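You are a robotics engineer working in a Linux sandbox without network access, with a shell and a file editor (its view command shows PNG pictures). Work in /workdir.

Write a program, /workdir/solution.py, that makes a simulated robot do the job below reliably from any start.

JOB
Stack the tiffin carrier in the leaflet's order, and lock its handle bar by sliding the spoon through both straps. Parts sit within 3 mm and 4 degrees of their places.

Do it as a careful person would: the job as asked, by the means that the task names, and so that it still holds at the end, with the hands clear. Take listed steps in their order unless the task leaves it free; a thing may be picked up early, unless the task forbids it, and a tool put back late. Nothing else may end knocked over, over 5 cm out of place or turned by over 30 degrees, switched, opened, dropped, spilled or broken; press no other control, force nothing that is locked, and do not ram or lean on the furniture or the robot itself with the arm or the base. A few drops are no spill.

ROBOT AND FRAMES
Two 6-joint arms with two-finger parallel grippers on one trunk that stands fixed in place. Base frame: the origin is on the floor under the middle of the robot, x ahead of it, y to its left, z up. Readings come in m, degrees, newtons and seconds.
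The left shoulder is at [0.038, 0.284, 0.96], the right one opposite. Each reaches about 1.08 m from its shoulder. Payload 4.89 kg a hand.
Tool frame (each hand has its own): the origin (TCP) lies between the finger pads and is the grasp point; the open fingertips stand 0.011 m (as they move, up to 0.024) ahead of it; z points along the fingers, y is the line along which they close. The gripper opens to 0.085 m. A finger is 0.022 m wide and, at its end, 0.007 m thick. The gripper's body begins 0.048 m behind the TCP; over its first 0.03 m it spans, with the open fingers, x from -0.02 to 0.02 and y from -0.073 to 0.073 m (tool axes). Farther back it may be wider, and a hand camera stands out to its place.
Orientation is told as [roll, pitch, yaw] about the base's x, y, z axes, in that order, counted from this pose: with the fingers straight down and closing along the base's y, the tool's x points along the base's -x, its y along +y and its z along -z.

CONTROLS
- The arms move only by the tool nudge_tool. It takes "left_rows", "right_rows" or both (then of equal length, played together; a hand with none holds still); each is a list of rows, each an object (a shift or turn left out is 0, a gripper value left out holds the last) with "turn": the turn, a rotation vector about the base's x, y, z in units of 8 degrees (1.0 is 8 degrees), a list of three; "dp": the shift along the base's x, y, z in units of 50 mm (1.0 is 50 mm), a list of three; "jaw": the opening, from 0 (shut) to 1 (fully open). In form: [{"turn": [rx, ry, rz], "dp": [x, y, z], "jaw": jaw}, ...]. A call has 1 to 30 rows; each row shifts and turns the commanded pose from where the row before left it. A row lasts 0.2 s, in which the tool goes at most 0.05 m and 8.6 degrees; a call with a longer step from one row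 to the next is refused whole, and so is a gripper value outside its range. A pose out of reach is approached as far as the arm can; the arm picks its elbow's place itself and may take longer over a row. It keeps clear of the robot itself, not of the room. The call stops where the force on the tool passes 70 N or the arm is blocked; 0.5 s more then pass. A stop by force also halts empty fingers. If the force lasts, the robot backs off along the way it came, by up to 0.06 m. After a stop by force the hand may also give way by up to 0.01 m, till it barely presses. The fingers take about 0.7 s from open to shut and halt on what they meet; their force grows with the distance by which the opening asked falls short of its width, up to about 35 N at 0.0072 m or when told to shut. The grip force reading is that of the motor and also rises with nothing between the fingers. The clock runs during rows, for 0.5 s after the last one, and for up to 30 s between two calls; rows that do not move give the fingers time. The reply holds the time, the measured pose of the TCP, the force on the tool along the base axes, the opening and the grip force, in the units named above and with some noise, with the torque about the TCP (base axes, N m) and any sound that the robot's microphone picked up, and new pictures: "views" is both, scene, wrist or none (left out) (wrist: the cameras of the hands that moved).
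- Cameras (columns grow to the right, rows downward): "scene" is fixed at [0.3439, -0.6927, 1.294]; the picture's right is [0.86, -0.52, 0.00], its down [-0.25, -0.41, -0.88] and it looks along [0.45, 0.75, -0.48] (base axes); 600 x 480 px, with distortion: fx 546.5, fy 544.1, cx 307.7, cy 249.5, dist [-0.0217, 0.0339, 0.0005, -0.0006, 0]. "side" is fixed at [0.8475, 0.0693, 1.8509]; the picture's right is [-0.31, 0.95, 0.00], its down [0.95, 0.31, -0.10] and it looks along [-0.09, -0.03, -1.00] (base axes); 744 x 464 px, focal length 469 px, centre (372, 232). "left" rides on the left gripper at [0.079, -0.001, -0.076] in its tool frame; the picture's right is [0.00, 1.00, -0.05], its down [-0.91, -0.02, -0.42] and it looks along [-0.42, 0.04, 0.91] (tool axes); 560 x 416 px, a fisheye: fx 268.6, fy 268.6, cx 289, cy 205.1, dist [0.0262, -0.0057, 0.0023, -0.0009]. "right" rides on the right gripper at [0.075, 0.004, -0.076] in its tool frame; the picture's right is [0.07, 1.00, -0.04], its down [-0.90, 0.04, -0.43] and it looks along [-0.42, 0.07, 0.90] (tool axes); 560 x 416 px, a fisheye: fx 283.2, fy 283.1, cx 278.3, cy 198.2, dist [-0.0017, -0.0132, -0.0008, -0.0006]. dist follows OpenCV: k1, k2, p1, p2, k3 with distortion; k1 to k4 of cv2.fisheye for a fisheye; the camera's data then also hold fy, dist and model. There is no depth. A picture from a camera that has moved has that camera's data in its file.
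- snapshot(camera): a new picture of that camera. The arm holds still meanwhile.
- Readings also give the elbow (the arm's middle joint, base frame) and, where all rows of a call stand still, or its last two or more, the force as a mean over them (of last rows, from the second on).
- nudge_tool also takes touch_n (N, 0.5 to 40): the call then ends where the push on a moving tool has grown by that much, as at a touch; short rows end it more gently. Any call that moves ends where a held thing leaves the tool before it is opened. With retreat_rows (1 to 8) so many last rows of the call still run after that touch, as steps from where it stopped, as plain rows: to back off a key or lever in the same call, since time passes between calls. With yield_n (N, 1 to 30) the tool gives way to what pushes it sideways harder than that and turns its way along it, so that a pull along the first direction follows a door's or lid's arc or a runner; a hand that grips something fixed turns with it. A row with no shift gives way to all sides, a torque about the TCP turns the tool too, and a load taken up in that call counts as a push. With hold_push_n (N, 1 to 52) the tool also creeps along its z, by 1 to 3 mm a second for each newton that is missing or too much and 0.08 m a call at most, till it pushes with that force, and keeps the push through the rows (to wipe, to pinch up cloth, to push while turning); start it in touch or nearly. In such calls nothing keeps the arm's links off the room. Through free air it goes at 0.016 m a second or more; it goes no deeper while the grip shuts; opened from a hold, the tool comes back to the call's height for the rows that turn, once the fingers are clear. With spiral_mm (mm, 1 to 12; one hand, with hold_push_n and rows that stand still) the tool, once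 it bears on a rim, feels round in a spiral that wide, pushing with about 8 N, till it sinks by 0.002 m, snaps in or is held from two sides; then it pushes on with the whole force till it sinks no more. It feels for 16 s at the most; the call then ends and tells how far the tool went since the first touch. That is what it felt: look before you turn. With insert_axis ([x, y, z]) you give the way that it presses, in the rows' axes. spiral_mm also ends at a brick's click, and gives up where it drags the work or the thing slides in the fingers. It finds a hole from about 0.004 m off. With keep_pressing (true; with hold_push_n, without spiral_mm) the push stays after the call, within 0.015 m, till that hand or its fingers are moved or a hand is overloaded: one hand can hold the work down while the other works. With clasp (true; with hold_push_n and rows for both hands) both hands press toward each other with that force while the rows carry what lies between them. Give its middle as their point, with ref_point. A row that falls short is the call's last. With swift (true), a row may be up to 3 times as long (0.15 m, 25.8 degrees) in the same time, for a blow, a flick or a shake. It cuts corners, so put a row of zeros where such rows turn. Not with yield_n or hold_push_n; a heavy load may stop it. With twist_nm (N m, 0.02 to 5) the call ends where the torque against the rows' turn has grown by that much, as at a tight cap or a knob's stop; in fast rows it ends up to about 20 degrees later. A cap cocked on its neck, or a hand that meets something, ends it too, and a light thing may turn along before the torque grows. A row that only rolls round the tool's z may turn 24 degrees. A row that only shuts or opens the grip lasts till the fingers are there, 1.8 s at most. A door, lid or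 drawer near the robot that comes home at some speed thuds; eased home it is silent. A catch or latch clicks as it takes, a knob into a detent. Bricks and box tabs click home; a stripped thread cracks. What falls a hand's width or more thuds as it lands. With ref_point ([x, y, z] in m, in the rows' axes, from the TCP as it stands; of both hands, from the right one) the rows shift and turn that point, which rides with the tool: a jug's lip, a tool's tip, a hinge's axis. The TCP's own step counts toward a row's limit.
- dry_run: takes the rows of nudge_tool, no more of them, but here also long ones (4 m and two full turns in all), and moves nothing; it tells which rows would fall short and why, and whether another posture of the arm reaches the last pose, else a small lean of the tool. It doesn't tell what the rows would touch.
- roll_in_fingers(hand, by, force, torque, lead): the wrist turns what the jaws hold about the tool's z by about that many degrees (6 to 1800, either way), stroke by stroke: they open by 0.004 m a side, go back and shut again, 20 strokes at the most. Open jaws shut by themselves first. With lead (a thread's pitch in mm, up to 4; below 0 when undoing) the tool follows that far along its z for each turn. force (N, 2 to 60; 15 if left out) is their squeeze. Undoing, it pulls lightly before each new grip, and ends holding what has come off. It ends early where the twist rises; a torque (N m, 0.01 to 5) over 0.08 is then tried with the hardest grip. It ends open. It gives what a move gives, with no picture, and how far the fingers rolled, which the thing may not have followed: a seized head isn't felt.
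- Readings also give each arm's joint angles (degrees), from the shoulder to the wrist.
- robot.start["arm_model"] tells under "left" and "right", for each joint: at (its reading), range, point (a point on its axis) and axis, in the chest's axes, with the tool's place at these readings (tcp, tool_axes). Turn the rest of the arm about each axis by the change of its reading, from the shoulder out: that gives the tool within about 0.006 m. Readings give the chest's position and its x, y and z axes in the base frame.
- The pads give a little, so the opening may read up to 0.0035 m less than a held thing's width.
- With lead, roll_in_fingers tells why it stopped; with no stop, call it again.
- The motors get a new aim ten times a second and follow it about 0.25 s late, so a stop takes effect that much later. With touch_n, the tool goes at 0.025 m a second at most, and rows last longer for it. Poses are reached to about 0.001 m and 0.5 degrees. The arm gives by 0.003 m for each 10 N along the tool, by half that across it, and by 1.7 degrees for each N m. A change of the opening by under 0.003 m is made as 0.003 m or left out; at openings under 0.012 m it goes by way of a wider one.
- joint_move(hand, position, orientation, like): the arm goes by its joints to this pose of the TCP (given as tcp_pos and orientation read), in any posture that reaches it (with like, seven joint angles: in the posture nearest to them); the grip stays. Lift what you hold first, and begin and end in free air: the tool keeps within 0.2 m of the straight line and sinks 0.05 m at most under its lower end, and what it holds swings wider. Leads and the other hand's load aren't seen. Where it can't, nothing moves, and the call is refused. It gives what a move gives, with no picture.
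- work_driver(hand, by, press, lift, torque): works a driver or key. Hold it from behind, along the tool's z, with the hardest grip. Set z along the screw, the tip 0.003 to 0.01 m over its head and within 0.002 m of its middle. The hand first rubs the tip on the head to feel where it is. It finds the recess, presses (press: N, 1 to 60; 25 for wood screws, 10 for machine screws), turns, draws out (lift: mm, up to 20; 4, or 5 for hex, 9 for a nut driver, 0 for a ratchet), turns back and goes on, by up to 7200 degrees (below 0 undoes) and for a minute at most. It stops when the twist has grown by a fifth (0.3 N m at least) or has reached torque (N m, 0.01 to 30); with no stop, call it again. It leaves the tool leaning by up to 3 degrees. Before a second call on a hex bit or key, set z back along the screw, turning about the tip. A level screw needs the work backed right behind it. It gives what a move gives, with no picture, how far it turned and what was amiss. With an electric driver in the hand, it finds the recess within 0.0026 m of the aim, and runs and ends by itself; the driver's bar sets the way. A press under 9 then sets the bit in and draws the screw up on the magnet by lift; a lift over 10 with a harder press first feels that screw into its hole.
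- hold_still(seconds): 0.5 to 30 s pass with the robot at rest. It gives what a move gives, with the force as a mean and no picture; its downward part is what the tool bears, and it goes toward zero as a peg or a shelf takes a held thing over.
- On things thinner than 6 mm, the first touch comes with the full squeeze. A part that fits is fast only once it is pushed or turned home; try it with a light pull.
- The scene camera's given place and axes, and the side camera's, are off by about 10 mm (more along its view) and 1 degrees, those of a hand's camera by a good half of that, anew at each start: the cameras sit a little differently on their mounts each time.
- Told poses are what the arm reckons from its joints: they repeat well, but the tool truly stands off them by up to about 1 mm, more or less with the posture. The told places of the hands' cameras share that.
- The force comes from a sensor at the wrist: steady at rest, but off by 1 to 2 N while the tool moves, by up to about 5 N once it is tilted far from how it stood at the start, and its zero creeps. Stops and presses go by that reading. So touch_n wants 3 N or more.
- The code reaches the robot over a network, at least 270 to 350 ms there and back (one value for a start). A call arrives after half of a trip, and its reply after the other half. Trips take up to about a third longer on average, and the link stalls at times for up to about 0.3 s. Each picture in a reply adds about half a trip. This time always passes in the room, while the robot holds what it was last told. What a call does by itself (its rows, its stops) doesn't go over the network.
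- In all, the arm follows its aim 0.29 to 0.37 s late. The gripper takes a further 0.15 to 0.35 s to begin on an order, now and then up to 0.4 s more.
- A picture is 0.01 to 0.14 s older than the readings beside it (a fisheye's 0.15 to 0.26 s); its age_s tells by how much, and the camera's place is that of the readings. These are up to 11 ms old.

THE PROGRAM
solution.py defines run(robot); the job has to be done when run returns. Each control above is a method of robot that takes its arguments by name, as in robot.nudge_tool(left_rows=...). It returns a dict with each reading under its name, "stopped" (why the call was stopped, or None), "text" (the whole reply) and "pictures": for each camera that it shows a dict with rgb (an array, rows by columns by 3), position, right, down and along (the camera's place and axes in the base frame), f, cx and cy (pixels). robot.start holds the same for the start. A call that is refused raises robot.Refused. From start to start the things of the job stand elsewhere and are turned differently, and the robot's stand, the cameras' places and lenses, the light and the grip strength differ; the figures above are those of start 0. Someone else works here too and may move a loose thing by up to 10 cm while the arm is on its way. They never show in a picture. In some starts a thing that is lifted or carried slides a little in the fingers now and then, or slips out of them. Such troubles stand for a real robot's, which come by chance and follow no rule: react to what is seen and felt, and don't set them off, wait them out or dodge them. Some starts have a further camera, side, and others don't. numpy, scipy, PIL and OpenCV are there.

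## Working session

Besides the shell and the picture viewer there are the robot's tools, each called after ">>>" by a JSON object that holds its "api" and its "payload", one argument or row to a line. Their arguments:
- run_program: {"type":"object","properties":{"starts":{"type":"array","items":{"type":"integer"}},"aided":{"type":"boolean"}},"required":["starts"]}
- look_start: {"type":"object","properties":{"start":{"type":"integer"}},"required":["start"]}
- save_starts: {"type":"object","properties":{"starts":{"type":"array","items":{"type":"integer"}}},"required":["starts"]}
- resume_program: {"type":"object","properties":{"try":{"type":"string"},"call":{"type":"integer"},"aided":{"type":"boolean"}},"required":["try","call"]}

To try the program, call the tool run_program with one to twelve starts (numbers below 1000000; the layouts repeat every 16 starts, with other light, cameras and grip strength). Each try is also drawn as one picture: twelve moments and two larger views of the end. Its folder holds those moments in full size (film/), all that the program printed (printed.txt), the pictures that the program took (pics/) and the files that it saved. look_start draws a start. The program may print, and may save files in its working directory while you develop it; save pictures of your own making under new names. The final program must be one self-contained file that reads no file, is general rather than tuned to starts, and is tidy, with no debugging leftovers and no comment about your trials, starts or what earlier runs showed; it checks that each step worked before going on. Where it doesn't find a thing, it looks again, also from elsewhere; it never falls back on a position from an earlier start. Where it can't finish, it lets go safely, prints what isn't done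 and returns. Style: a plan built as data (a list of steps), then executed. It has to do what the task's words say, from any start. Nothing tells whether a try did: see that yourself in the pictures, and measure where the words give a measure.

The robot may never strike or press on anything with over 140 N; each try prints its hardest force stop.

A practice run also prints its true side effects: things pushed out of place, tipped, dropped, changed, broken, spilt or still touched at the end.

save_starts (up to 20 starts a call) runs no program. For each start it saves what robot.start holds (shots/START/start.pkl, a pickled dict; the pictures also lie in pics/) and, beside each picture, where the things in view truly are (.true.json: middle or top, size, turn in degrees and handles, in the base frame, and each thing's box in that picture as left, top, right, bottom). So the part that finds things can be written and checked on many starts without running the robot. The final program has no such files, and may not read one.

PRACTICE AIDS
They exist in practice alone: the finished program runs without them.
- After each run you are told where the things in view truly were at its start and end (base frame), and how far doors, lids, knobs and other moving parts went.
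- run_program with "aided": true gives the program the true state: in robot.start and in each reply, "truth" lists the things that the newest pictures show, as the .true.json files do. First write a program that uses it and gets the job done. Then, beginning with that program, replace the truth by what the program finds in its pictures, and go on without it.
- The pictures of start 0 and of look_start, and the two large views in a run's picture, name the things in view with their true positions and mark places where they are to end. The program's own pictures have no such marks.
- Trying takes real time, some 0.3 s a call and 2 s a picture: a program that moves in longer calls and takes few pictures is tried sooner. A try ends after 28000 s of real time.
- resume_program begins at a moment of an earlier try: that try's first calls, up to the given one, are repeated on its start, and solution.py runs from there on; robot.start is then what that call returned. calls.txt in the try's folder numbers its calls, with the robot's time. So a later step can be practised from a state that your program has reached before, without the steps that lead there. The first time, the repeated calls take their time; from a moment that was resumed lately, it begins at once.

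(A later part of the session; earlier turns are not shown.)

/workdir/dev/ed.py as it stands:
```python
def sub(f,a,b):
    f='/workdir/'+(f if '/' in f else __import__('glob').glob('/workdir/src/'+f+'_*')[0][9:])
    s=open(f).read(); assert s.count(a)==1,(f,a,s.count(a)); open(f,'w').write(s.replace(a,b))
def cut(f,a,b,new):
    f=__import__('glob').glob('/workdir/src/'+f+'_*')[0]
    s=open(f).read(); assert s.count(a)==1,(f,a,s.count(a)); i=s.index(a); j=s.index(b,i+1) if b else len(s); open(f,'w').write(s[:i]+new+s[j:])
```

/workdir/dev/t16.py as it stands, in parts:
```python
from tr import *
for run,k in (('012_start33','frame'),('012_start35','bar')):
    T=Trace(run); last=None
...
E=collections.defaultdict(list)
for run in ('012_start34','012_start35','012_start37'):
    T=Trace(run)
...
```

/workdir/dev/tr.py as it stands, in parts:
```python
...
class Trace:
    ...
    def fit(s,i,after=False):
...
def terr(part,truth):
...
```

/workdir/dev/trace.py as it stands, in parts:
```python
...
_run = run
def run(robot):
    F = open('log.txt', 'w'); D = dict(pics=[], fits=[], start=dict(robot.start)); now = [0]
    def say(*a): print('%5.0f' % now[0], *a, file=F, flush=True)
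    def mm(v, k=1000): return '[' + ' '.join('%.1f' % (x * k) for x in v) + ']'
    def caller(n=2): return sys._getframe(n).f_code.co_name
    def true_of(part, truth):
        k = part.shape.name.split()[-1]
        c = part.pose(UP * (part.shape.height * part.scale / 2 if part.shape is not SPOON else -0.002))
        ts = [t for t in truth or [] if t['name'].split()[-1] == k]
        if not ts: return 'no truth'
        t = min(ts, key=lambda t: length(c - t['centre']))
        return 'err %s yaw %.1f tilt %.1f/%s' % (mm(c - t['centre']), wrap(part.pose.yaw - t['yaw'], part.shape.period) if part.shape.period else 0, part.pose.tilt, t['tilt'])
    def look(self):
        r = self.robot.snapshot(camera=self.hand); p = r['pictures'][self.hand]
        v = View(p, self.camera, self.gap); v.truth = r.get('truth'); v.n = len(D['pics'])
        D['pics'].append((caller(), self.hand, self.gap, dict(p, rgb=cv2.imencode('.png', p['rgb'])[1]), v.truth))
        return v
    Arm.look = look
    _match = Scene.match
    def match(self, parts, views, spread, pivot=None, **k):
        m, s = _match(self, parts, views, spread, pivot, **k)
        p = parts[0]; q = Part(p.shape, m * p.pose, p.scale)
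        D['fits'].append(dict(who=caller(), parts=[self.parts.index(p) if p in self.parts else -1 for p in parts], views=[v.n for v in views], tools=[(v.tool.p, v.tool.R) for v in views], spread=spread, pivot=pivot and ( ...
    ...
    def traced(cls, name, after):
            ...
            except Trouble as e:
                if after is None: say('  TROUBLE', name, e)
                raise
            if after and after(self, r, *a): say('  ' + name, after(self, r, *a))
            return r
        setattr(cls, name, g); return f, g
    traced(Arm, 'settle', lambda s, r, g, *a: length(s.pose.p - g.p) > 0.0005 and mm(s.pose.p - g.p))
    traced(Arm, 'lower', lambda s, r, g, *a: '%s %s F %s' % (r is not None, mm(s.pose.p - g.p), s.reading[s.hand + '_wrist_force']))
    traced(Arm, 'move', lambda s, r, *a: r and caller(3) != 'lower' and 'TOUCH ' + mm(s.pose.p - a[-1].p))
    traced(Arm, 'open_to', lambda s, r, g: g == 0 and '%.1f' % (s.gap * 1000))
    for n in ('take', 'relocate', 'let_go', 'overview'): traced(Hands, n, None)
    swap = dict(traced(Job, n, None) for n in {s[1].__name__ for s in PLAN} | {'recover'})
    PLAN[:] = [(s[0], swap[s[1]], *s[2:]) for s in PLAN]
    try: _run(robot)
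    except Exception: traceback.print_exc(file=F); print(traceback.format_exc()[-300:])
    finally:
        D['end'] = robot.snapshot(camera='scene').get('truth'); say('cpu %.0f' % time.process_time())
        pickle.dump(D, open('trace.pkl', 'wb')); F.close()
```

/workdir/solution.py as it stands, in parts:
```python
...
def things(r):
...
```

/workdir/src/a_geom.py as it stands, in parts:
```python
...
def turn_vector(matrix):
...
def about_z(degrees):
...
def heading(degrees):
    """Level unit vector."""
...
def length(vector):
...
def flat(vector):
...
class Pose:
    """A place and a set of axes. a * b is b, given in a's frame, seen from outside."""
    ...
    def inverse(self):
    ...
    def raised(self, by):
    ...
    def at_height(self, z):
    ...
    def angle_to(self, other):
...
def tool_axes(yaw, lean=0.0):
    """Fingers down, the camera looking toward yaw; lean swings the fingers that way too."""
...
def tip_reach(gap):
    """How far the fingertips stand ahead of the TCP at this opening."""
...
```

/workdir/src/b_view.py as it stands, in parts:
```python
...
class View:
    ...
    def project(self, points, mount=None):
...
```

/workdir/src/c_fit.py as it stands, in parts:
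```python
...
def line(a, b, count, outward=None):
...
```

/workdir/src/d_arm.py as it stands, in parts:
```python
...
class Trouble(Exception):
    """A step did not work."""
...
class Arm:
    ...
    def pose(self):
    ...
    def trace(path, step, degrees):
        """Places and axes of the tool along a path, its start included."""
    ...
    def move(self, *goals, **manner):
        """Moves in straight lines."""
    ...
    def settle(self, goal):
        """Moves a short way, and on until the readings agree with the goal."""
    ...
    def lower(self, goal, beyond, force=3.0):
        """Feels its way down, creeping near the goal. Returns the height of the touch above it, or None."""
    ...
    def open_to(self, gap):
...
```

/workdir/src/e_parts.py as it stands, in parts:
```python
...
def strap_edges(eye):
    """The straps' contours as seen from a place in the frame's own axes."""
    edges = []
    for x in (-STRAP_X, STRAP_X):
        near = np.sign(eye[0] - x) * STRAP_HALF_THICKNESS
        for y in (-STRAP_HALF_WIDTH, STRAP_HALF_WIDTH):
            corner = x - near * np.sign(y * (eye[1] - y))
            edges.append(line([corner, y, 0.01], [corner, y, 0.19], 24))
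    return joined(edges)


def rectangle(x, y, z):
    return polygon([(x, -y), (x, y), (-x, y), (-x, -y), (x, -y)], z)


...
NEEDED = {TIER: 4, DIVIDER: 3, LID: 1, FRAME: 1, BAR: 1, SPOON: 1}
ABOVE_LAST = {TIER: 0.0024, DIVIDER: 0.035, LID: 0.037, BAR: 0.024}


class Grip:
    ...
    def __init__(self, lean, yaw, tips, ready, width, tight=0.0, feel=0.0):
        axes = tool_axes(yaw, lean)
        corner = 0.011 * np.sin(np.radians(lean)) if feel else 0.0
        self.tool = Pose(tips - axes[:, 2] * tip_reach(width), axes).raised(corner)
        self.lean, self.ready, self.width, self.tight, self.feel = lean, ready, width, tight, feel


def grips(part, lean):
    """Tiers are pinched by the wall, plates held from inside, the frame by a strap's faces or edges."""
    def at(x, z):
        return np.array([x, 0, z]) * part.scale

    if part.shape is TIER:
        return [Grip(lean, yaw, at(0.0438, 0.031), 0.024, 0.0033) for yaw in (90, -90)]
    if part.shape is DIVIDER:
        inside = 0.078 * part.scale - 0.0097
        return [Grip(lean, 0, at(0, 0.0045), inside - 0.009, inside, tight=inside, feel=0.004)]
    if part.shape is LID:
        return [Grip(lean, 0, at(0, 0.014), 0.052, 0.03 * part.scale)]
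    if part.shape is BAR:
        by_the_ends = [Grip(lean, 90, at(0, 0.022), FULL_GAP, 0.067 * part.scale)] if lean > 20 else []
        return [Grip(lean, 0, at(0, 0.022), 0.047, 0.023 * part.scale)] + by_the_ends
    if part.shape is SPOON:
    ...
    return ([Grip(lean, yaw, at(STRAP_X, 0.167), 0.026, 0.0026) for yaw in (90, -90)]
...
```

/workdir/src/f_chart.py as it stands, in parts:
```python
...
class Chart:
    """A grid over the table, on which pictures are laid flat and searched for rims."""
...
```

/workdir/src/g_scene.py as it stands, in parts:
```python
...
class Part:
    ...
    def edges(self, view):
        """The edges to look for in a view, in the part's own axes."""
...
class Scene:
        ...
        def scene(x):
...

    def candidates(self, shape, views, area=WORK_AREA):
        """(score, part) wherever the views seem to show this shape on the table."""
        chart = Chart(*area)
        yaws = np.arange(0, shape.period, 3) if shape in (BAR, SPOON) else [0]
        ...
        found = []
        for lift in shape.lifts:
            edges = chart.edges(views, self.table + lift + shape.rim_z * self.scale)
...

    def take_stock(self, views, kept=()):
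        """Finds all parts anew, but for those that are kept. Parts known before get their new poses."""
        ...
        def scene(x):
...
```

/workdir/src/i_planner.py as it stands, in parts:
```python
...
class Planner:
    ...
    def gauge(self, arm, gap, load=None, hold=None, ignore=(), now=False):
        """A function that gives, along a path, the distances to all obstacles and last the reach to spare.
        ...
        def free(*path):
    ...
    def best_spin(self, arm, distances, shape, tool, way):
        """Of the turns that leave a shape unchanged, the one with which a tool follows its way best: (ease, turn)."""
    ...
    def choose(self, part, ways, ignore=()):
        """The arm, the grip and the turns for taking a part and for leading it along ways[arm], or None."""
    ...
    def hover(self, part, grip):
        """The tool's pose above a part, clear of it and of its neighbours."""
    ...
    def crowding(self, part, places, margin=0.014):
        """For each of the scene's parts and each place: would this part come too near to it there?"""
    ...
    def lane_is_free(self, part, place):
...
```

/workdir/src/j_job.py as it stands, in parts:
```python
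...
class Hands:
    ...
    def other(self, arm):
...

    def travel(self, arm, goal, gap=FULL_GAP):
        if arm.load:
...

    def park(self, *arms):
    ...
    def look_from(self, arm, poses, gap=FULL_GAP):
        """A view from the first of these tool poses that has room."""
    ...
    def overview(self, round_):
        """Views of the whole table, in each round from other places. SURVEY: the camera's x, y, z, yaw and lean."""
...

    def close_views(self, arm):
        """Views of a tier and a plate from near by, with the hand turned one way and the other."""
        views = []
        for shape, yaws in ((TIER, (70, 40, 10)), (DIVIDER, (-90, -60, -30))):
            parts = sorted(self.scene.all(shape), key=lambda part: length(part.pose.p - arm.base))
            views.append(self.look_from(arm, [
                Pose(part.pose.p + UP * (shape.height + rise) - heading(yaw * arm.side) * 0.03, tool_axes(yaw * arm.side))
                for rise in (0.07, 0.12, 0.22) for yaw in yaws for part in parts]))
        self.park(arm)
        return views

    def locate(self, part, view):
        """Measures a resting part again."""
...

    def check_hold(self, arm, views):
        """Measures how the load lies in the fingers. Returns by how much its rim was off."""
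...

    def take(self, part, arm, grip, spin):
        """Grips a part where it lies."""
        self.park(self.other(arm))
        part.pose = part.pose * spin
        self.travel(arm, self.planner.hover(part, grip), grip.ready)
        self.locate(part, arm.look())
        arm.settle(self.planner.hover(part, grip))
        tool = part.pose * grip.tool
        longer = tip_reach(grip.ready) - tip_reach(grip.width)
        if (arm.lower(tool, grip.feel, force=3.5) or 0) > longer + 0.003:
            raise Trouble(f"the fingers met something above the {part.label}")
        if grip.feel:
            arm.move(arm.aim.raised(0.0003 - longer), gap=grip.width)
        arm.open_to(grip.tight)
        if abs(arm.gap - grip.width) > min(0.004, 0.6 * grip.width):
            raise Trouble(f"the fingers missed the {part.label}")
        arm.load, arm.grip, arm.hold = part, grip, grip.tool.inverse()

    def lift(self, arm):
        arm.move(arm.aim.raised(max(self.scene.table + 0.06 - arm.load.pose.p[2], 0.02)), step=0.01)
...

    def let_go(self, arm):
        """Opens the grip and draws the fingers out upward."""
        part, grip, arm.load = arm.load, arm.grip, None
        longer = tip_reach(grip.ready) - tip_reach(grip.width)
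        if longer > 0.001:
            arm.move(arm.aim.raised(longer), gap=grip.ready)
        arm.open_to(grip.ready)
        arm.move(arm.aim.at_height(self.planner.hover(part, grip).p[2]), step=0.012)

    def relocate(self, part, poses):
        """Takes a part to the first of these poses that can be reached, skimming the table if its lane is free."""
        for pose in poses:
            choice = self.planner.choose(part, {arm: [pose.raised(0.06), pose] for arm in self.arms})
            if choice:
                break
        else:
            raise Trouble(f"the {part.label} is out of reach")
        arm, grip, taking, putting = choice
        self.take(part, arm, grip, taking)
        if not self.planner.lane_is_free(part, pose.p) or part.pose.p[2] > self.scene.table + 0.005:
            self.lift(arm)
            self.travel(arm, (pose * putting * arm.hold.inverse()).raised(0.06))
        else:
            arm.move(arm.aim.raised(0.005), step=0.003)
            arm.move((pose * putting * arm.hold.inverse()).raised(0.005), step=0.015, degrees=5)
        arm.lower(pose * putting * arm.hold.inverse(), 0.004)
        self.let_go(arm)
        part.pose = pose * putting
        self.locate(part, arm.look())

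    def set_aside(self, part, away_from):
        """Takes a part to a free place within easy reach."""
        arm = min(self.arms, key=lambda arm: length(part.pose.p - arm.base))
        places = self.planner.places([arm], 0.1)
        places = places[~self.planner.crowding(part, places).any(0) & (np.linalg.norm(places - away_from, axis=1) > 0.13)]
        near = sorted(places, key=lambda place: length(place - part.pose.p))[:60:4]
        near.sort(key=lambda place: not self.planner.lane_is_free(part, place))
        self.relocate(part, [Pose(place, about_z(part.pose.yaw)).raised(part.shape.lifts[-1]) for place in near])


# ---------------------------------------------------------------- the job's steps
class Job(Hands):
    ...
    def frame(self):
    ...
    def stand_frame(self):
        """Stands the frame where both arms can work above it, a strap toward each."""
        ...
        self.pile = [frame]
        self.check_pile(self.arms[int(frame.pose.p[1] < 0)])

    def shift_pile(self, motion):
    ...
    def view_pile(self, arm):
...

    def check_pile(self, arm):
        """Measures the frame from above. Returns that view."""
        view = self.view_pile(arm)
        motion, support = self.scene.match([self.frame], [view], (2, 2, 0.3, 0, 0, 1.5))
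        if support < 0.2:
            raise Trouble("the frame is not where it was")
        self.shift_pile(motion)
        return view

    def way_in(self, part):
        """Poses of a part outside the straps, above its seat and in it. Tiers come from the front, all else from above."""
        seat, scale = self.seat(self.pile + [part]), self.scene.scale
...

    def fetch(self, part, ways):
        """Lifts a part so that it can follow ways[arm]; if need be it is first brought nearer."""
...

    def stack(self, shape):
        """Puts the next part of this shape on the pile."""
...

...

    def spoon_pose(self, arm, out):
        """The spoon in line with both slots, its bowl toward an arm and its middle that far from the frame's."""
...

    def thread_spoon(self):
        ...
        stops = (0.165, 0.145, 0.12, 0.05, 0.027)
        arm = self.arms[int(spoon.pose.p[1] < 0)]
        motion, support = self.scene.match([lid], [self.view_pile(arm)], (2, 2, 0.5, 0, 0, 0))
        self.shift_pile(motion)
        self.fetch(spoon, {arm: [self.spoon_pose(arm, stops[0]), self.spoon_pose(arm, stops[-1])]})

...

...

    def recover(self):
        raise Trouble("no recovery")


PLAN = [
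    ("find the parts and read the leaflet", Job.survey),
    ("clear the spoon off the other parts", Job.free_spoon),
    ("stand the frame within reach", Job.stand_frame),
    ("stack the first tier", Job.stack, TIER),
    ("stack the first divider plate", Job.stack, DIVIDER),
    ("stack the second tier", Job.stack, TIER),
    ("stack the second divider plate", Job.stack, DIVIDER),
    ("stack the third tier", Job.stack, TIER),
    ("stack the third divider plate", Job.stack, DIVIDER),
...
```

View /workdir/dev/m1.png

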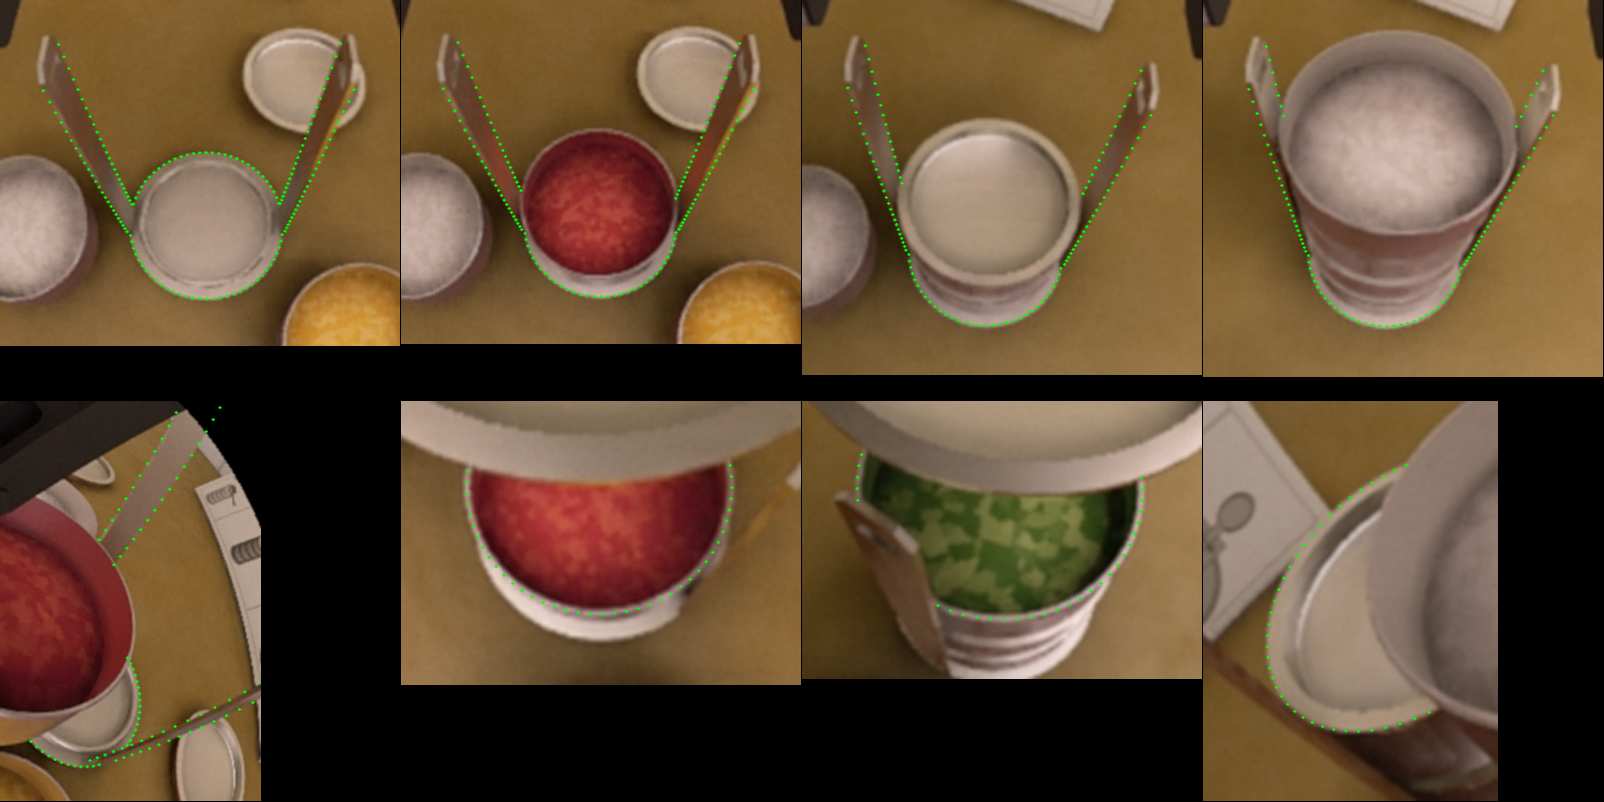

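```bash
cd /workdir/dev && cat > t17.py <<'EOF'
from tr import *
def ortho(v,pose,xs,ys,res=0.0001,grid=0.005):
    X,Y=np.meshgrid(np.arange(*xs,res),np.arange(ys[1],ys[0],-res))
    im=cv2.remap(v.rgb,v.project(pose(np.dstack([X,Y,0*X])*T.S.scale)).astype(np.float32),None,cv2.INTER_CUBIC)
    im=np.clip((im-im.min())*255/(im.max()-im.min()),0,255).astype(np.uint8)[:,:,::-1].copy()
    for gx in np.arange(np.ceil(xs[0]/grid),xs[1]/grid)*grid:
        cv2.putText(im,'%d'%round(gx*1000),(int((gx-xs[0])/res)-8,10),0,0.33,(255,0,255))
        for gy in np.arange(np.ceil(ys[0]/grid),ys[1]/grid)*grid:
            cv2.drawMarker(im,(int((gx-xs[0])/res),int((ys[1]-gy)/res)),(0,255,0),cv2.MARKER_CROSS,4)
            cv2.putText(im,'%d'%round(gy*1000),(0,int((ys[1]-gy)/res)+3),0,0.33,(255,0,255))
    return im
YZ=np.array([[0,0,1],[1,0,0],[0,1,0]]); ims=[]
for run,i in (('012_start34',56),('012_start35',54),('012_start35',52)):
    T=Trace(run); P,V,f=T.fit(i); F=T.S.all(FRAME)[0].pose; sg=np.sign(F.inverse()(V[0].eye.p)[0])
    ims.append(ortho(V[0],F*Pose([sg*0.0507*T.S.scale,0,0],YZ),(-.016,.016),(.172,.204)))
P,V,f=T.fit(55,True); F=P[0].pose
for sg in (1,-1): ims.append(ortho(V[0],F*Pose(np.array([sg*STRAP_X,0,STRAP_TOP])*T.S.scale),(-.016,.016),(-.016,.016)))
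cv2.imwrite('m1.png',np.hstack([i[:320] for i in ims]))
EOF
python t17.py; grep check_pile ../runs/012_start35/log.txt | cut -c1-130
```

```text
   98   fit0 check_pile frame [16] sup 0.78 moved [0.4 -0.8 -0.3] [0.0 0.0 -0.7] err [-0.6 -0.3 -0.1] yaw -0.7 tilt 0.0/0
  144   fit6 check_pile frame [21] sup 0.76 moved [-0.3 0.7 -0.1] [0.0 0.0 -0.3] err [-0.3 -0.4 -0.6] yaw -1.0 tilt 0.0/0
  190   fit13 check_pile frame [26] sup 0.78 moved [0.1 0.3 -0.0] [0.0 0.0 -0.2] err [-0.2 -0.3 -0.6] yaw -1.3 tilt 0.0/0
  235   fit20 check_pile frame [31] sup 0.66 moved [-0.4 -0.3 -0.0] [0.0 0.0 0.8] err [0.5 -0.2 -0.5] yaw -0.4 tilt 0.0/0
  281   fit27 check_pile frame [36] sup 0.68 moved [-0.2 -0.1 -0.0] [0.0 0.0 0.3] err [0.4 -0.3 -0.4] yaw -0.1 tilt 0.0/0
  330   fit34 check_pile frame [41] sup 0.64 moved [-0.9 1.1 -0.1] [0.0 0.0 -1.0] err [-0.3 -0.3 -0.5] yaw -1.1 tilt 0.0/0
  375   fit41 check_pile frame [46] sup 0.71 moved [-0.1 -0.1 -0.0] [0.0 0.0 -0.4] err [-0.2 -0.1 -0.6] yaw -1.5 tilt 0.0/0
  426   fit48 check_pile frame [51] sup 0.69 moved [0.1 -0.2 -0.1] [0.0 0.0 0.1] err [-0.3 -0.1 -0.1] yaw -1.4 tilt 0.0/0
  474   fit55 check_pile frame [56] sup 0.76 moved [0.8 -0.2 -0.0] [0.0 0.0 1.2] err [0.7 -0.3 -0.2] yaw -0.2 tilt 0.0/0
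```

View /workdir/dev/m1.png

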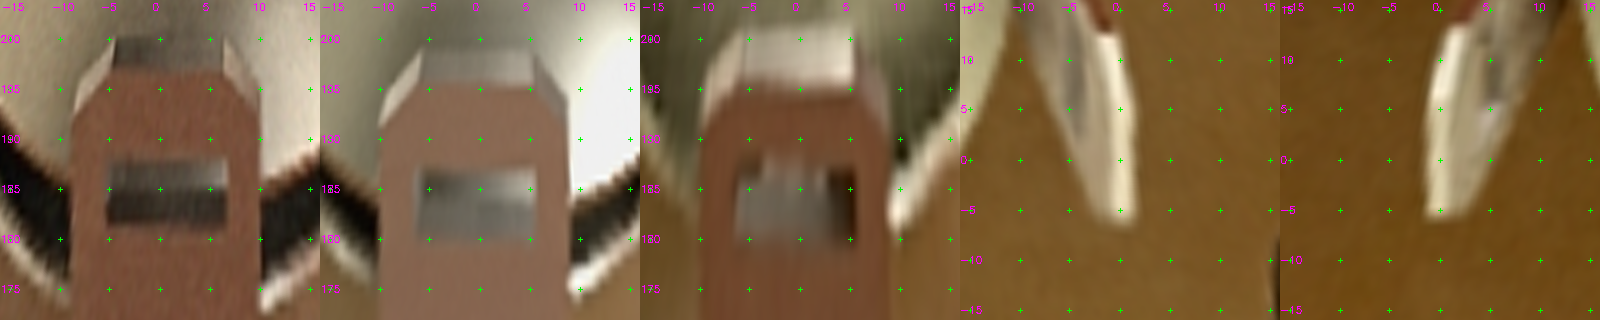

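```bash
cd /workdir/dev && python - <<'EOF'
from ed import *
sub('e','''            edges.append(line([corner, y, 0.01], [corner, y, 0.19], 24))
''','''            edges.append(line([corner, y, 0.01], [corner, y, 0.19], 24))
        out, front = np.array([np.sign(x), 0, 0]), np.array([0, np.sign(eye[1]) or 1, 0])
        top, half = np.array([x, 0, STRAP_TOP]), out * STRAP_HALF_THICKNESS
        crest, shoulder = 0.0055 * front, STRAP_HALF_WIDTH * front - 0.0043 * UP
        edges += [line(top + half - crest, top + half + crest, 8, out), line(top - crest - half, top - crest + half, 4, -front)]
        edges += [line(top + side * half + crest, top + side * half + shoulder, 4, side * out) for side in (-1, 1)]
''')
sub('e','0.052, 0.03 * part.scale','0.056, 0.0337 * part.scale')
sub('e','0.047, 0.023 * part.scale','0.047, 0.0248 * part.scale')
sub('e','FULL_GAP, 0.067 * part.scale','FULL_GAP, 0.068 * part.scale')
sub('g','''    def candidates(self, shape, views, area=WORK_AREA):
        """(score, part) wherever the views seem to show this shape on the table."""
        chart = Chart(*area)''','''    def candidates(self, shape, views, lifts=None):
        """(score, part) wherever the views seem to show this shape on the table, or at these heights above it."""
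        chart = Chart(*WORK_AREA)''')
sub('g','for lift in shape.lifts:','for lift in lifts or shape.lifts:')
cut('j','    def close_views','    def locate','''    def close_views(self, arm):
        """Views of round parts from near by, with the hand turned one way and the other."""
        views = []
        for shapes, yaws in (((TIER, DIVIDER), (70, 40, 10)), ((DIVIDER, TIER), (-90, -60, -30))):
            parts = [part for shape in shapes for part in self.scene.all(shape) if part.pose.p[1] * arm.side > -0.2]
            views.append(self.look_from(arm, [
                Pose(part.pose(UP * (part.shape.height + rise)) - heading(yaw * arm.side) * 0.03, tool_axes(yaw * arm.side))
                for rise in (0.07, 0.12, 0.22) for yaw in yaws for part in parts] + [arm.rest]))
        self.park(arm)
        return views

''')
cut('j','    def take(self','    def lift','''    def take(self, part, arm, grip, spin):
        """Grips a part where it lies."""
        self.park(self.other(arm))
        part.pose = part.pose * spin
        self.travel(arm, self.planner.hover(part, grip), grip.ready)
        self.locate(part, arm.look())
        arm.move(self.planner.hover(part, grip), step=0.01)
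        arm.grip = grip
        if (arm.lower((part.pose * grip.tool).raised(grip.stretch), grip.feel, force=3.5) or 0) > 0.004:
            raise Trouble(f"the fingers met something above the {part.label}")
        if grip.feel or abs(grip.stretch) > 0.001:
            arm.move(arm.aim.raised(0.0003 - grip.stretch), gap=grip.width)
        arm.open_to(grip.tight)
        if abs(arm.gap - grip.width) > min(0.004, 0.6 * grip.width):
            raise Trouble(f"the fingers missed the {part.label}")
        arm.load, arm.hold = part, grip.tool.inverse()

''')
cut('j','    def let_go','\n\n# -----','''    def let_go(self, arm):
        """Undoes the grip and draws the fingers out upward."""
        grip, arm.grip, arm.load = arm.grip, None, None
        if grip.stretch > 0:
            arm.move(arm.aim.raised(grip.stretch), gap=grip.ready)
        arm.open_to(grip.ready)
        arm.move(arm.aim.at_height(max(arm.aim.p[2] + 0.042, self.scene.table + 0.09)), step=0.012)

    def set_down(self, arm, pose):
        """Takes the load to a pose on the table, skimming it if the lane is free."""
        part = arm.load
        if part.pose.p[2] < self.scene.table + 0.005 and self.planner.lane_is_free(part, pose.p):
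            arm.move(arm.aim.raised(0.005), step=0.003)
            arm.move((pose * arm.hold.inverse()).raised(0.005), step=0.015, degrees=5)
        else:
            self.lift(arm)
            self.travel(arm, (pose * arm.hold.inverse()).raised(0.06))
        arm.lower(pose * arm.hold.inverse(), 0.004)
        self.let_go(arm)
        part.pose = pose
        self.locate(part, arm.look())

    def relocate(self, part, poses):
        """Takes a part to the first of these poses that can be reached."""
        for pose in poses:
            choice = self.planner.choose(part, dict.fromkeys(self.arms, [pose.raised(0.06), pose]))
            if choice:
                arm, grip, taking, putting = choice
                self.take(part, arm, grip, taking)
                return self.set_down(arm, pose * putting)
        raise Trouble(f"the {part.label} is out of reach")

    def free_poses(self, part, arm, away_from):
        """Poses for a part on free places within an arm's easy reach, the handiest first."""
        places = self.planner.places([arm], 0.1)
        places = places[~self.planner.crowding(part, places).any(0) & (np.linalg.norm(places - away_from, axis=1) > 0.13)]
        near = sorted(places, key=lambda place: length(place - part.pose.p))[:60:4]
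        near.sort(key=lambda place: not self.planner.lane_is_free(part, place))
        return [Pose(place, about_z(part.pose.yaw)).raised(part.shape.lifts[-1]) for place in near]

    def set_aside(self, part, away_from):
        self.relocate(part, self.free_poses(part, self.nearest(part), away_from))

    def empty_hands(self):
        """Sets down what the hands hold, and takes them out from between things."""
        for arm in self.arms:
            if arm.load:
                distances = self.planner.gauge(arm, arm.gap, ignore=[arm.load])
                for pose in self.free_poses(arm.load, arm, self.scene.all(FRAME)[0].pose.p):
                    ease, spin = self.planner.best_spin(arm, distances, arm.load.shape, arm.hold.inverse(),
                                                        [pose.raised(0.06), pose])
                    if ease > 0:
                        self.park(self.other(arm))
                        self.set_down(arm, pose * spin)
                        break
                else:
                    raise Trouble(f"there is no free place for the {arm.load.label}")
            elif arm.grip:
                self.let_go(arm)
''')
sub('j','''    def travel(self''','''    def nearest(self, part):
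        return min(self.arms, key=lambda arm: length(part.pose.p - arm.base))

    def travel(self''')
sub('e','''lean, ready, width, tight, feel
''','''lean, ready, width, tight, feel
        self.stretch = tip_reach(ready) - tip_reach(width)
''')
cut('j','    def check_pile','    def way_in','''    def check_pile(self, arm):
        """Measures from above where the frame stands, at the height of the pile. Returns that view."""
        view = self.view_pile(arm)
        middle = Pose(self.seat(self.pile).p).raised(0.04)
        motion, support = self.scene.match([self.frame], [view], (2, 2, 0.3, 0.25, 0.25, 1.5), middle)
        if support < 0.4:
            raise Trouble("the frame is not where it was")
        self.shift_pile(Pose(motion(middle.p), about_z(motion.yaw)) * middle.inverse())
        return view

''')
cut('j','    def stack(self','    def spoon_pose','''    def follow_pile(self, view):
        """Measures where the pile stands by the rim of its top part."""
        top = [part for part in self.pile if part.shape is not BAR][-1]
        motion, support = self.scene.match([top], [view], (2, 2, 0.5, 0, 0, 0))
        if support < 0.4:
            raise Trouble("the frame is not where it was")
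        self.shift_pile(motion)

    def insert(self, arm, spin):
        """Leads the load into its seat, looking again and starting over if it meets something."""
        part = arm.load

        def tool(stage):
            return self.way_in(part)[stage] * spin * arm.hold.inverse()

        def pressed_home():
            for force in SEATING_FORCES[part.shape]:
                height = arm.lower(tool(2), 0.004 + force / 1500, force) or 0.0
                if not 0.0025 < height < 0.006:
                    break
            return height < 0.003

        self.travel(arm, tool(0))
        for _ in range(5):
            view = arm.look()
            self.check_hold(arm, [view])
            self.follow_pile(view)
            arm.settle(tool(0))
            if not arm.move(tool(1), step=0.0015 if part.shape is BAR else 0.005, touch=3.5):
                if part.shape is not BAR:
                    self.check_hold(arm, [arm.look()])
                    arm.settle(tool(1))
                if pressed_home():
                    return
                arm.move(tool(1), step=0.005)
            arm.move(tool(0), step=0.01)
        raise Trouble(f"the {part.label} does not go into its seat")

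    def is_seated(self, part, arm):
        """Measures a part that lies on the pile."""
        view = self.check_pile(arm)
        seat = part.pose = self.seat(self.pile + [part])
        motion, support = self.scene.match([part], [view], (2, 2, 1.5, 1.5, 1.5, bool(part.shape.period)))
        if support < 0.4:
            raise Trouble(f"the {part.label} is not in its seat")
        part.pose = motion * seat
        return length(part.pose.p - seat.p) < 0.0028 and part.pose.angle_to(seat) < 3

    def stack(self, shape):
        """Puts the next part of this shape on the pile."""
        loose = self.tiers if shape is TIER else sorted(
            self.scene.all(shape), key=lambda part: length(flat(part.pose.p - self.frame.pose.p)))
        part = next(part for part in loose if part not in self.pile)
        for _ in range(3):
            arm, spin = self.fetch(part, dict.fromkeys(self.arms, self.way_in(part)))
            self.insert(arm, spin)
            self.let_go(arm)
            if self.is_seated(part, arm):
                return self.pile.append(part)
        raise Trouble(f"the {part.label} does not sit straight")

''')
sub('j','''        motion, support = self.scene.match([lid], [self.view_pile(arm)], (2, 2, 0.5, 0, 0, 0))
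        self.shift_pile(motion)
''','''        self.follow_pile(self.view_pile(arm))
''')
sub('j','arm = self.arms[int(spoon.pose.p[1] < 0)]','arm = self.nearest(spoon)')
sub('j','self.check_pile(self.arms[int(frame.pose.p[1] < 0)])','self.check_pile(self.nearest(frame))')
sub('e','ABOVE_LAST = {TIER: 0.0024, DIVIDER: 0.035, LID: 0.037, BAR: 0.024}\n','''ABOVE_LAST = {TIER: 0.0025, DIVIDER: 0.035, LID: 0.037, BAR: 0.024}
SEATING_FORCES = {TIER: (3, 7), DIVIDER: (3, 10), LID: (20, 45), BAR: (3, 5)}
''')
cut('j','    def recover','\n\nPLAN','''    def recover(self):
        """After a step has failed: empties the hands and looks where everything is now."""
        if not self.planner:
            return
        self.empty_hands()
        views = self.overview(next(self.rounds))
        if len(self.pile) < 2:
            self.scene.take_stock(views)
            if self.pile:
                self.stand_frame()
        else:
            self.scene.take_stock(views, self.pile)
''')
cut('j','def run(robot)',None,'''def run(robot):
    job = Job(robot)
    for number, (name, action, *arguments) in enumerate(PLAN):
        for attempt in range(3):
            try:
                if attempt:
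                    job.recover()
                action(job, *arguments)
                break
            except (Trouble, robot.Refused) as trouble:
                print(f"Trying to {name}: {trouble}.")
        else:
            return
    print("The tiffin carrier is stacked and locked.")
''')
sub('dev/trace.py',"""    traced(Arm, 'move', lambda s, r, *a: r and""","""    traced(Arm, 'move', lambda s, r, *a: D.setdefault('moves', []).append((caller(3), s.hand, now[0], a[-1].p, s.pose.p)) or r and""")
sub('dev/trace.py',"    for n in ('take',","    traced(Job, 'is_seated', lambda s, r, p, *a: '%s %s' % (r, mm(p.pose.p - s.seat(s.pile + [p]).p)))\n    for n in ('take',")
EOF
cat > t18.py <<'EOF'
from tr import *
E=[]
for run in ('012_start34','012_start35','012_start37'):
    T=Trace(run)
    for i in range(min(len(T.fits),57)):
        P,V,f=T.fit(i)
        if f['who']!='check_pile' or T.fits[i+1]['who']!='stack': continue
        F=P[0]; top=T.S.parts[T.fits[i+1]['parts'][0]]; mid=Pose(F.pose.p).at_height(top.pose.p[2]+0.04); p0=F.pose
        F.pose=Pose(*f['motion'])*p0; e0=terr(F,V[0].truth); F.pose=p0
        m,s=T.S.match([F],V,(2,2,.3,.25,.25,1.5),mid); F.pose=Pose(m(mid.p),about_z(m.yaw))*mid.inverse()*p0; e1=terr(F,V[0].truth)
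        P,V,f=T.fit(i+1,True); et=terr(P[0],V[0].truth)
        E.append([*(e0-et),*(e1-et),s,*turn_vector(m.R)[:2]*57.3])
E=np.array(E); print(E.mean(0).round(2),E.std(0).round(2),E[:,8].min())
EOF
python t18.py; python kin.py '[3,13]'; cd ..; cat src/*.py dev/trace.py > solution.py
```

```text
[-0.    0.1  -0.2  -0.11 -0.03  0.05  0.02 -0.06  0.79  0.01  0.14] [0.35 0.36 0.51 0.68 0.43 0.35 0.5  0.42 0.04 0.05 0.12] 0.7145735907205798
3 [0.717 0.094] tL^ dL^ tR^ dR^ tL^ dL^ tL^ lR8^ hL24^ sR^ | 161 calls 412 s cpu 13
13 [0.75 0.06] sR^ fLe tL^ dL^ tR^ dR16^ dR^ tL^ dL^ tR^ lR^ hL^ sR^ | 194 calls 492 s cpu 12
```

>>> {"api": "run_program", "payload": {
  "starts": [32,33,35,38,42,45,46],
  "aided": true
}}

```text
start 32: the program ran to its end; ended at 815 s after 372 calls; force stops 0; side effects: none; picture: runs/014_start32/film.png
truly, at the start (base frame, m): tiffin carrier frame middle [0.748, 0.074, 0.842], turned 179.0 degrees; tomato rice tier middle [0.641, 0.178, 0.766], turned -81.0 degrees; divider plate middle [0.877, 0.23, 0.75], turned -90.0 degrees; lemon rice tier middle [0.741, -0.207, 0.766], turned -96.0 degrees; divider plate middle [0.844, 0.38, 0.75], turned -149.0 degrees; green beans tier middle [0.673, -0.095, 0.766], turned -20.0 degrees; divider plate middle [0.887, 0.057, 0.75], turned 178.0 degrees; curd rice tier middle [0.628, 0.368, 0.766], turned 33.0 degrees; tiffin carrier lid middle [0.913, -0.072, 0.756], turned 101.0 degrees; handle bar middle [0.726, 0.354, 0.762], turned 93.0 degrees; locking spoon middle [0.857, -0.336, 0.767], turned -153.0 degrees
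truly, at the end (base frame, m): tiffin carrier frame middle [0.748, 0.082, 0.842], turned -89.0 degrees; tomato rice tier middle [0.75, 0.083, 0.769], turned -141.0 degrees; divider plate middle [0.751, 0.083, 0.825], turned -120.0 degrees; lemon rice tier middle [0.75, 0.083, 0.807], turned 9.0 degrees; divider plate middle [0.749, 0.082, 0.863], turned 151.0 degrees; green beans tier middle [0.75, 0.083, 0.844], turned 38.0 degrees; divider plate middle [0.75, 0.084, 0.788], turned 148.0 degrees; curd rice tier middle [0.749, 0.082, 0.882], turned -27.0 degrees; tiffin carrier lid middle [0.749, 0.083, 0.909], turned 176.0 degrees; handle bar middle [0.749, 0.083, 0.938], turned 91.0 degrees; locking spoon middle [0.749, 0.042, 0.926], turned -90.0 degrees
Trying to stack the third tier: the tier is not where it was.
Trying to push the spoon home: the frame is not where it was.
Trying to push the spoon home: not found: spoon.
Trying to push the spoon home: not found: spoon.

start 33: the program ran to its end; ended at 935 s after 440 calls; force stops 0; side effects: none; picture: runs/014_start33/film.png
truly, at the start (base frame, m): tiffin carrier frame middle [0.821, 0.096, 0.847], turned -94.0 degrees; tomato rice tier middle [0.702, -0.045, 0.77], turned 3.0 degrees; divider plate middle [0.849, 0.237, 0.753], turned -101.0 degrees; lemon rice tier middle [0.664, 0.314, 0.77], turned -165.0 degrees; divider plate middle [0.89, 0.359, 0.753], turned -164.0 degrees; green beans tier middle [0.664, 0.086, 0.77], turned -130.0 degrees; divider plate middle [0.839, -0.051, 0.753], turned -12.0 degrees; curd rice tier middle [0.634, -0.214, 0.77], turned 42.0 degrees; tiffin carrier lid middle [0.837, -0.198, 0.76], turned -91.0 degrees; handle bar middle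 [0.847, 0.509, 0.765], turned 171.0 degrees; locking spoon middle [0.819, -0.322, 0.772], turned 157.0 degrees; wooden spoon rest middle [0.821, -0.323, 0.759], turned 157.0 degrees
truly, at the end (base frame, m): tiffin carrier frame middle [0.762, 0.051, 0.847], turned -90.0 degrees; tomato rice tier middle [0.762, 0.051, 0.773], turned 48.0 degrees; divider plate middle [0.762, 0.05, 0.829], turned -124.0 degrees; lemon rice tier middle [0.761, 0.05, 0.811], turned 131.0 degrees; divider plate middle [0.763, 0.051, 0.867], turned 137.0 degrees; green beans tier middle [0.763, 0.051, 0.848], turned 171.0 degrees; divider plate middle [0.762, 0.05, 0.792], turned 20.0 degrees; curd rice tier middle [0.763, 0.051, 0.886], turned 84.0 degrees; tiffin carrier lid middle [0.762, 0.05, 0.913], turned -31.0 degrees; handle bar middle [0.761, 0.052, 0.943], turned 90.0 degrees; locking spoon middle [0.762, 0.036, 0.93], turned -90.0 degrees
Trying to stack the second divider plate: the divider plate is not in the fingers.
Trying to push the spoon home: the spoon does not come to its place.
Trying to push the spoon home: not found: spoon.
Trying to push the spoon home: not found: spoon.

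start 35: the program ran to its end; ended at 622 s after 285 calls; force stops 0; side effects: none; picture: runs/014_start35/film.png
truly, at the start (base frame, m): tiffin carrier frame middle [0.717, 0.094, 0.843], turned -90.0 degrees; tomato rice tier middle [0.743, 0.423, 0.767], turned -148.0 degrees; divider plate middle [0.885, 0.267, 0.75], turned 17.0 degrees; lemon rice tier middle [0.733, -0.126, 0.767], turned 172.0 degrees; divider plate middle [0.915, 0.385, 0.75], turned -86.0 degrees; green beans tier middle [0.695, 0.298, 0.767], turned 107.0 degrees; divider plate middle [0.887, -0.101, 0.75], turned -86.0 degrees; curd rice tier middle [0.878, 0.069, 0.767], turned 168.0 degrees; tiffin carrier lid middle [0.971, -0.228, 0.757], turned -99.0 degrees; handle bar middle [1.022, 0.508, 0.762], turned -60.0 degrees; locking spoon middle [0.812, -0.333, 0.767], turned 150.0 degrees; wooden spoon rest middle [0.815, -0.336, 0.756], turned 135.0 degrees
truly, at the end (base frame, m): tiffin carrier frame middle [0.717, 0.094, 0.843], turned -90.0 degrees; tomato rice tier middle [0.718, 0.095, 0.77], turned -179.0 degrees; divider plate middle [0.718, 0.095, 0.788], turned -14.0 degrees; lemon rice tier middle [0.718, 0.095, 0.808], turned -128.0 degrees; divider plate middle [0.717, 0.093, 0.864], turned -149.0 degrees; green beans tier middle [0.718, 0.094, 0.845], turned 33.0 degrees; divider plate middle [0.719, 0.095, 0.826], turned -56.0 degrees; curd rice tier middle [0.878, 0.069, 0.767], turned 168.0 degrees; tiffin carrier lid middle [0.971, -0.228, 0.757], turned -99.0 degrees; handle bar middle [1.022, 0.508, 0.762], turned -60.0 degrees; locking spoon middle [0.812, -0.333, 0.767], turned 150.0 degrees
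Trying to stack the first tier: the fingers met something above the tier.
Trying to stack the third divider plate: the divider plate is not in the fingers.
Trying to stack the third divider plate: not found: divider plate.
Trying to stack the third divider plate: not found: divider plate.

start 38: the program ran to its end; ended at 702 s after 320 calls; force stops 0; side effects: none; picture: runs/014_start38/film.png
truly, at the start (base frame, m): tiffin carrier frame middle [0.915, 0.117, 0.842], turned 174.0 degrees; tomato rice tier middle [0.805, -0.029, 0.765], turned -135.0 degrees; divider plate middle [0.721, 0.289, 0.748], turned -86.0 degrees; lemon rice tier middle [0.661, 0.113, 0.765], turned 87.0 degrees; divider plate middle [0.89, 0.346, 0.748], turned -122.0 degrees; green beans tier middle [0.821, -0.428, 0.765], turned 48.0 degrees; divider plate middle [0.927, -0.082, 0.748], turned -107.0 degrees; curd rice tier middle [0.651, 0.469, 0.765], turned -22.0 degrees; tiffin carrier lid middle [0.907, -0.199, 0.755], turned 118.0 degrees; handle bar middle [0.883, 0.463, 0.76], turned -2.0 degrees; locking spoon middle [0.725, -0.246, 0.764], turned -148.0 degrees; wooden spoon rest middle [0.732, -0.243, 0.753], turned -166.0 degrees
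truly, at the end (base frame, m): tiffin carrier frame middle [0.693, -0.016, 0.842], turned 91.0 degrees; tomato rice tier middle [0.694, -0.016, 0.768], turned 0.0 degrees; divider plate middle [0.694, -0.015, 0.824], turned -116.0 degrees; lemon rice tier middle [0.695, -0.016, 0.806], turned 73.0 degrees; divider plate middle [0.89, 0.346, 0.748], turned -122.0 degrees; green beans tier middle [0.695, -0.014, 0.843], turned 140.0 degrees; divider plate middle [0.694, -0.017, 0.787], turned -90.0 degrees; curd rice tier middle [0.651, 0.469, 0.765], turned -22.0 degrees; tiffin carrier lid middle [0.907, -0.199, 0.755], turned 118.0 degrees; handle bar middle [0.883, 0.463, 0.76], turned -2.0 degrees; locking spoon middle [0.725, -0.246, 0.764], turned -148.0 degrees; wooden spoon rest middle [0.732, -0.243, 0.753], turned -166.0 degrees
Trying to stack the third tier: the tier does not sit straight.
Trying to stack the third tier: not found: tier.
Trying to stack the third tier: not found: tier.

start 42: the program ran to its end; ended at 1372 s after 568 calls; force stops 0; side effects: none; picture: runs/014_start42/film.png
truly, at the start (base frame, m): tiffin carrier frame middle [0.911, 0.044, 0.846], turned -146.0 degrees; tomato rice tier middle [0.699, -0.073, 0.767], turned 4.0 degrees; divider plate middle [0.857, 0.223, 0.749], turned -80.0 degrees; lemon rice tier middle [0.652, 0.253, 0.767], turned 176.0 degrees; divider plate middle [0.877, 0.415, 0.749], turned 175.0 degrees; green beans tier middle [0.684, 0.114, 0.767], turned -171.0 degrees; divider plate middle [0.853, -0.129, 0.749], turned -126.0 degrees; curd rice tier middle [0.685, -0.224, 0.767], turned -87.0 degrees; tiffin carrier lid middle [0.817, -0.279, 0.756], turned 84.0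 degrees; handle bar middle [0.757, 0.498, 0.762], turned 91.0 degrees; locking spoon middle [0.885, -0.363, 0.767], turned -172.0 degrees
truly, at the end (base frame, m): tiffin carrier frame middle [0.79, 0.019, 0.846], turned -90.0 degrees; tomato rice tier middle [0.79, 0.02, 0.77], turned 63.0 degrees; divider plate middle [0.791, 0.018, 0.828], turned -109.0 degrees; lemon rice tier middle [0.791, 0.02, 0.809], turned 101.0 degrees; divider plate middle [0.791, 0.018, 0.867], turned 116.0 degrees; green beans tier middle [0.791, 0.017, 0.848], turned 129.0 degrees; divider plate middle [0.79, 0.02, 0.789], turned -96.0 degrees; curd rice tier middle [0.79, 0.019, 0.887], turned -29.0 degrees; tiffin carrier lid middle [0.791, 0.019, 0.915], turned 146.0 degrees; handle bar middle [0.789, 0.019, 0.945], turned -90.0 degrees; locking spoon middle [0.787, -0.221, 0.746], turned -93.0 degrees; wooden spoon rest middle [0.887, -0.362, 0.755], turned -172.0 degrees
Trying to stack the fourth tier: the tier is not where it was.
Trying to put the handle bar over the straps: the handle bar does not go into its seat.
Trying to push the spoon home: the spoon is not where it was.
Trying to push the spoon home: the spoon does not come to its place.
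Trying to push the spoon home: the spoon does not come to its place.

start 45: the program ran to its end; ended at 1047 s after 441 calls; force stops 0; side effects: none; picture: runs/014_start45/film.png
truly, at the start (base frame, m): tiffin carrier frame middle [0.754, 0.057, 0.837], turned -17.0 degrees; tomato rice tier middle [0.751, 0.405, 0.762], turned 166.0 degrees; divider plate middle [0.92, 0.17, 0.746], turned 133.0 degrees; lemon rice tier middle [0.803, -0.093, 0.762], turned 121.0 degrees; divider plate middle [0.937, 0.441, 0.746], turned 7.0 degrees; green beans tier middle [0.715, 0.235, 0.762], turned -72.0 degrees; divider plate middle [0.953, -0.075, 0.746], turned 149.0 degrees; curd rice tier middle [0.801, -0.224, 0.762], turned 143.0 degrees; tiffin carrier lid middle [0.917, -0.247, 0.752], turned -60.0 degrees; handle bar middle [0.813, 0.535, 0.757], turned 17.0 degrees; locking spoon middle [0.908, -0.338, 0.764], turned 92.0 degrees
truly, at the end (base frame, m): tiffin carrier frame middle [0.75, 0.061, 0.837], turned -90.0 degrees; tomato rice tier middle [0.751, 0.061, 0.765], turned 76.0 degrees; divider plate middle [0.752, 0.061, 0.783], turned 102.0 degrees; lemon rice tier middle [0.752, 0.06, 0.802], turned 150.0 degrees; divider plate middle [0.75, 0.06, 0.857], turned -54.0 degrees; green beans tier middle [0.75, 0.06, 0.839], turned -146.0 degrees; divider plate middle [0.751, 0.06, 0.82], turned 178.0 degrees; curd rice tier middle [0.751, 0.061, 0.875], turned -157.0 degrees; tiffin carrier lid middle [0.751, 0.061, 0.902], turned 0.0 degrees; handle bar middle [0.749, 0.06, 0.93], turned -90.0 degrees; locking spoon middle [0.75, -0.084, 0.743], turned -90.0 degrees
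Trying to stack the third divider plate: the fingers met something above the divider plate.
Trying to push the spoon home: the spoon is not where it was.
Trying to push the spoon home: the spoon does not come to its place.
Trying to push the spoon home: not found: spoon.

start 46: the program ran to its end; ended at 999 s after 475 calls; force stops 0; side effects: tiffin bar is still touched; picture: runs/014_start46/film.png
truly, at the start (base frame, m): tiffin carrier frame middle [0.736, 0.054, 0.834], turned -2.0 degrees; tomato rice tier middle [0.703, -0.281, 0.758], turned -12.0 degrees; divider plate middle [0.901, 0.195, 0.742], turned -139.0 degrees; lemon rice tier middle [0.667, 0.209, 0.758], turned -85.0 degrees; divider plate middle [0.902, 0.305, 0.742], turned -12.0 degrees; green beans tier middle [0.64, 0.326, 0.758], turned -153.0 degrees; divider plate middle [0.881, 0.004, 0.742], turned 161.0 degrees; curd rice tier middle [0.693, -0.148, 0.758], turned 101.0 degrees; tiffin carrier lid middle [0.847, -0.253, 0.748], turned -100.0 degrees; handle bar middle [0.659, 0.429, 0.754], turned 12.0 degrees; locking spoon middle [0.785, -0.397, 0.759], turned -143.0 degrees; wooden spoon rest middle [0.787, -0.395, 0.747], turned -143.0 degrees
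truly, at the end (base frame, m): tiffin carrier frame middle [0.746, 0.047, 0.834], turned 91.0 degrees; tomato rice tier middle [0.746, 0.048, 0.761], turned 33.0 degrees; divider plate middle [0.748, 0.047, 0.817], turned -125.0 degrees; lemon rice tier middle [0.748, 0.048, 0.799], turned -141.0 degrees; divider plate middle [0.748, 0.047, 0.855], turned -57.0 degrees; green beans tier middle [0.747, 0.047, 0.836], turned 134.0 degrees; divider plate middle [0.747, 0.047, 0.78], turned 102.0 degrees; curd rice tier middle [0.747, 0.048, 0.873], turned 147.0 degrees; tiffin carrier lid middle [0.748, 0.048, 0.901], turned -38.0 degrees; handle bar middle [0.749, 0.049, 0.964], turned -90.0 degrees; locking spoon middle [0.785, -0.397, 0.759], turned -143.0 degrees; tiffin carrier leaflet middle [1.13, -0.024, 0.863], turned -84.0 degrees
Trying to put the handle bar over the straps: the handle bar does not go into its seat.
Trying to put the handle bar over the straps: the handle bar does not go into its seat.
Trying to put the handle bar over the straps: the handle bar does not go into its seat.
```

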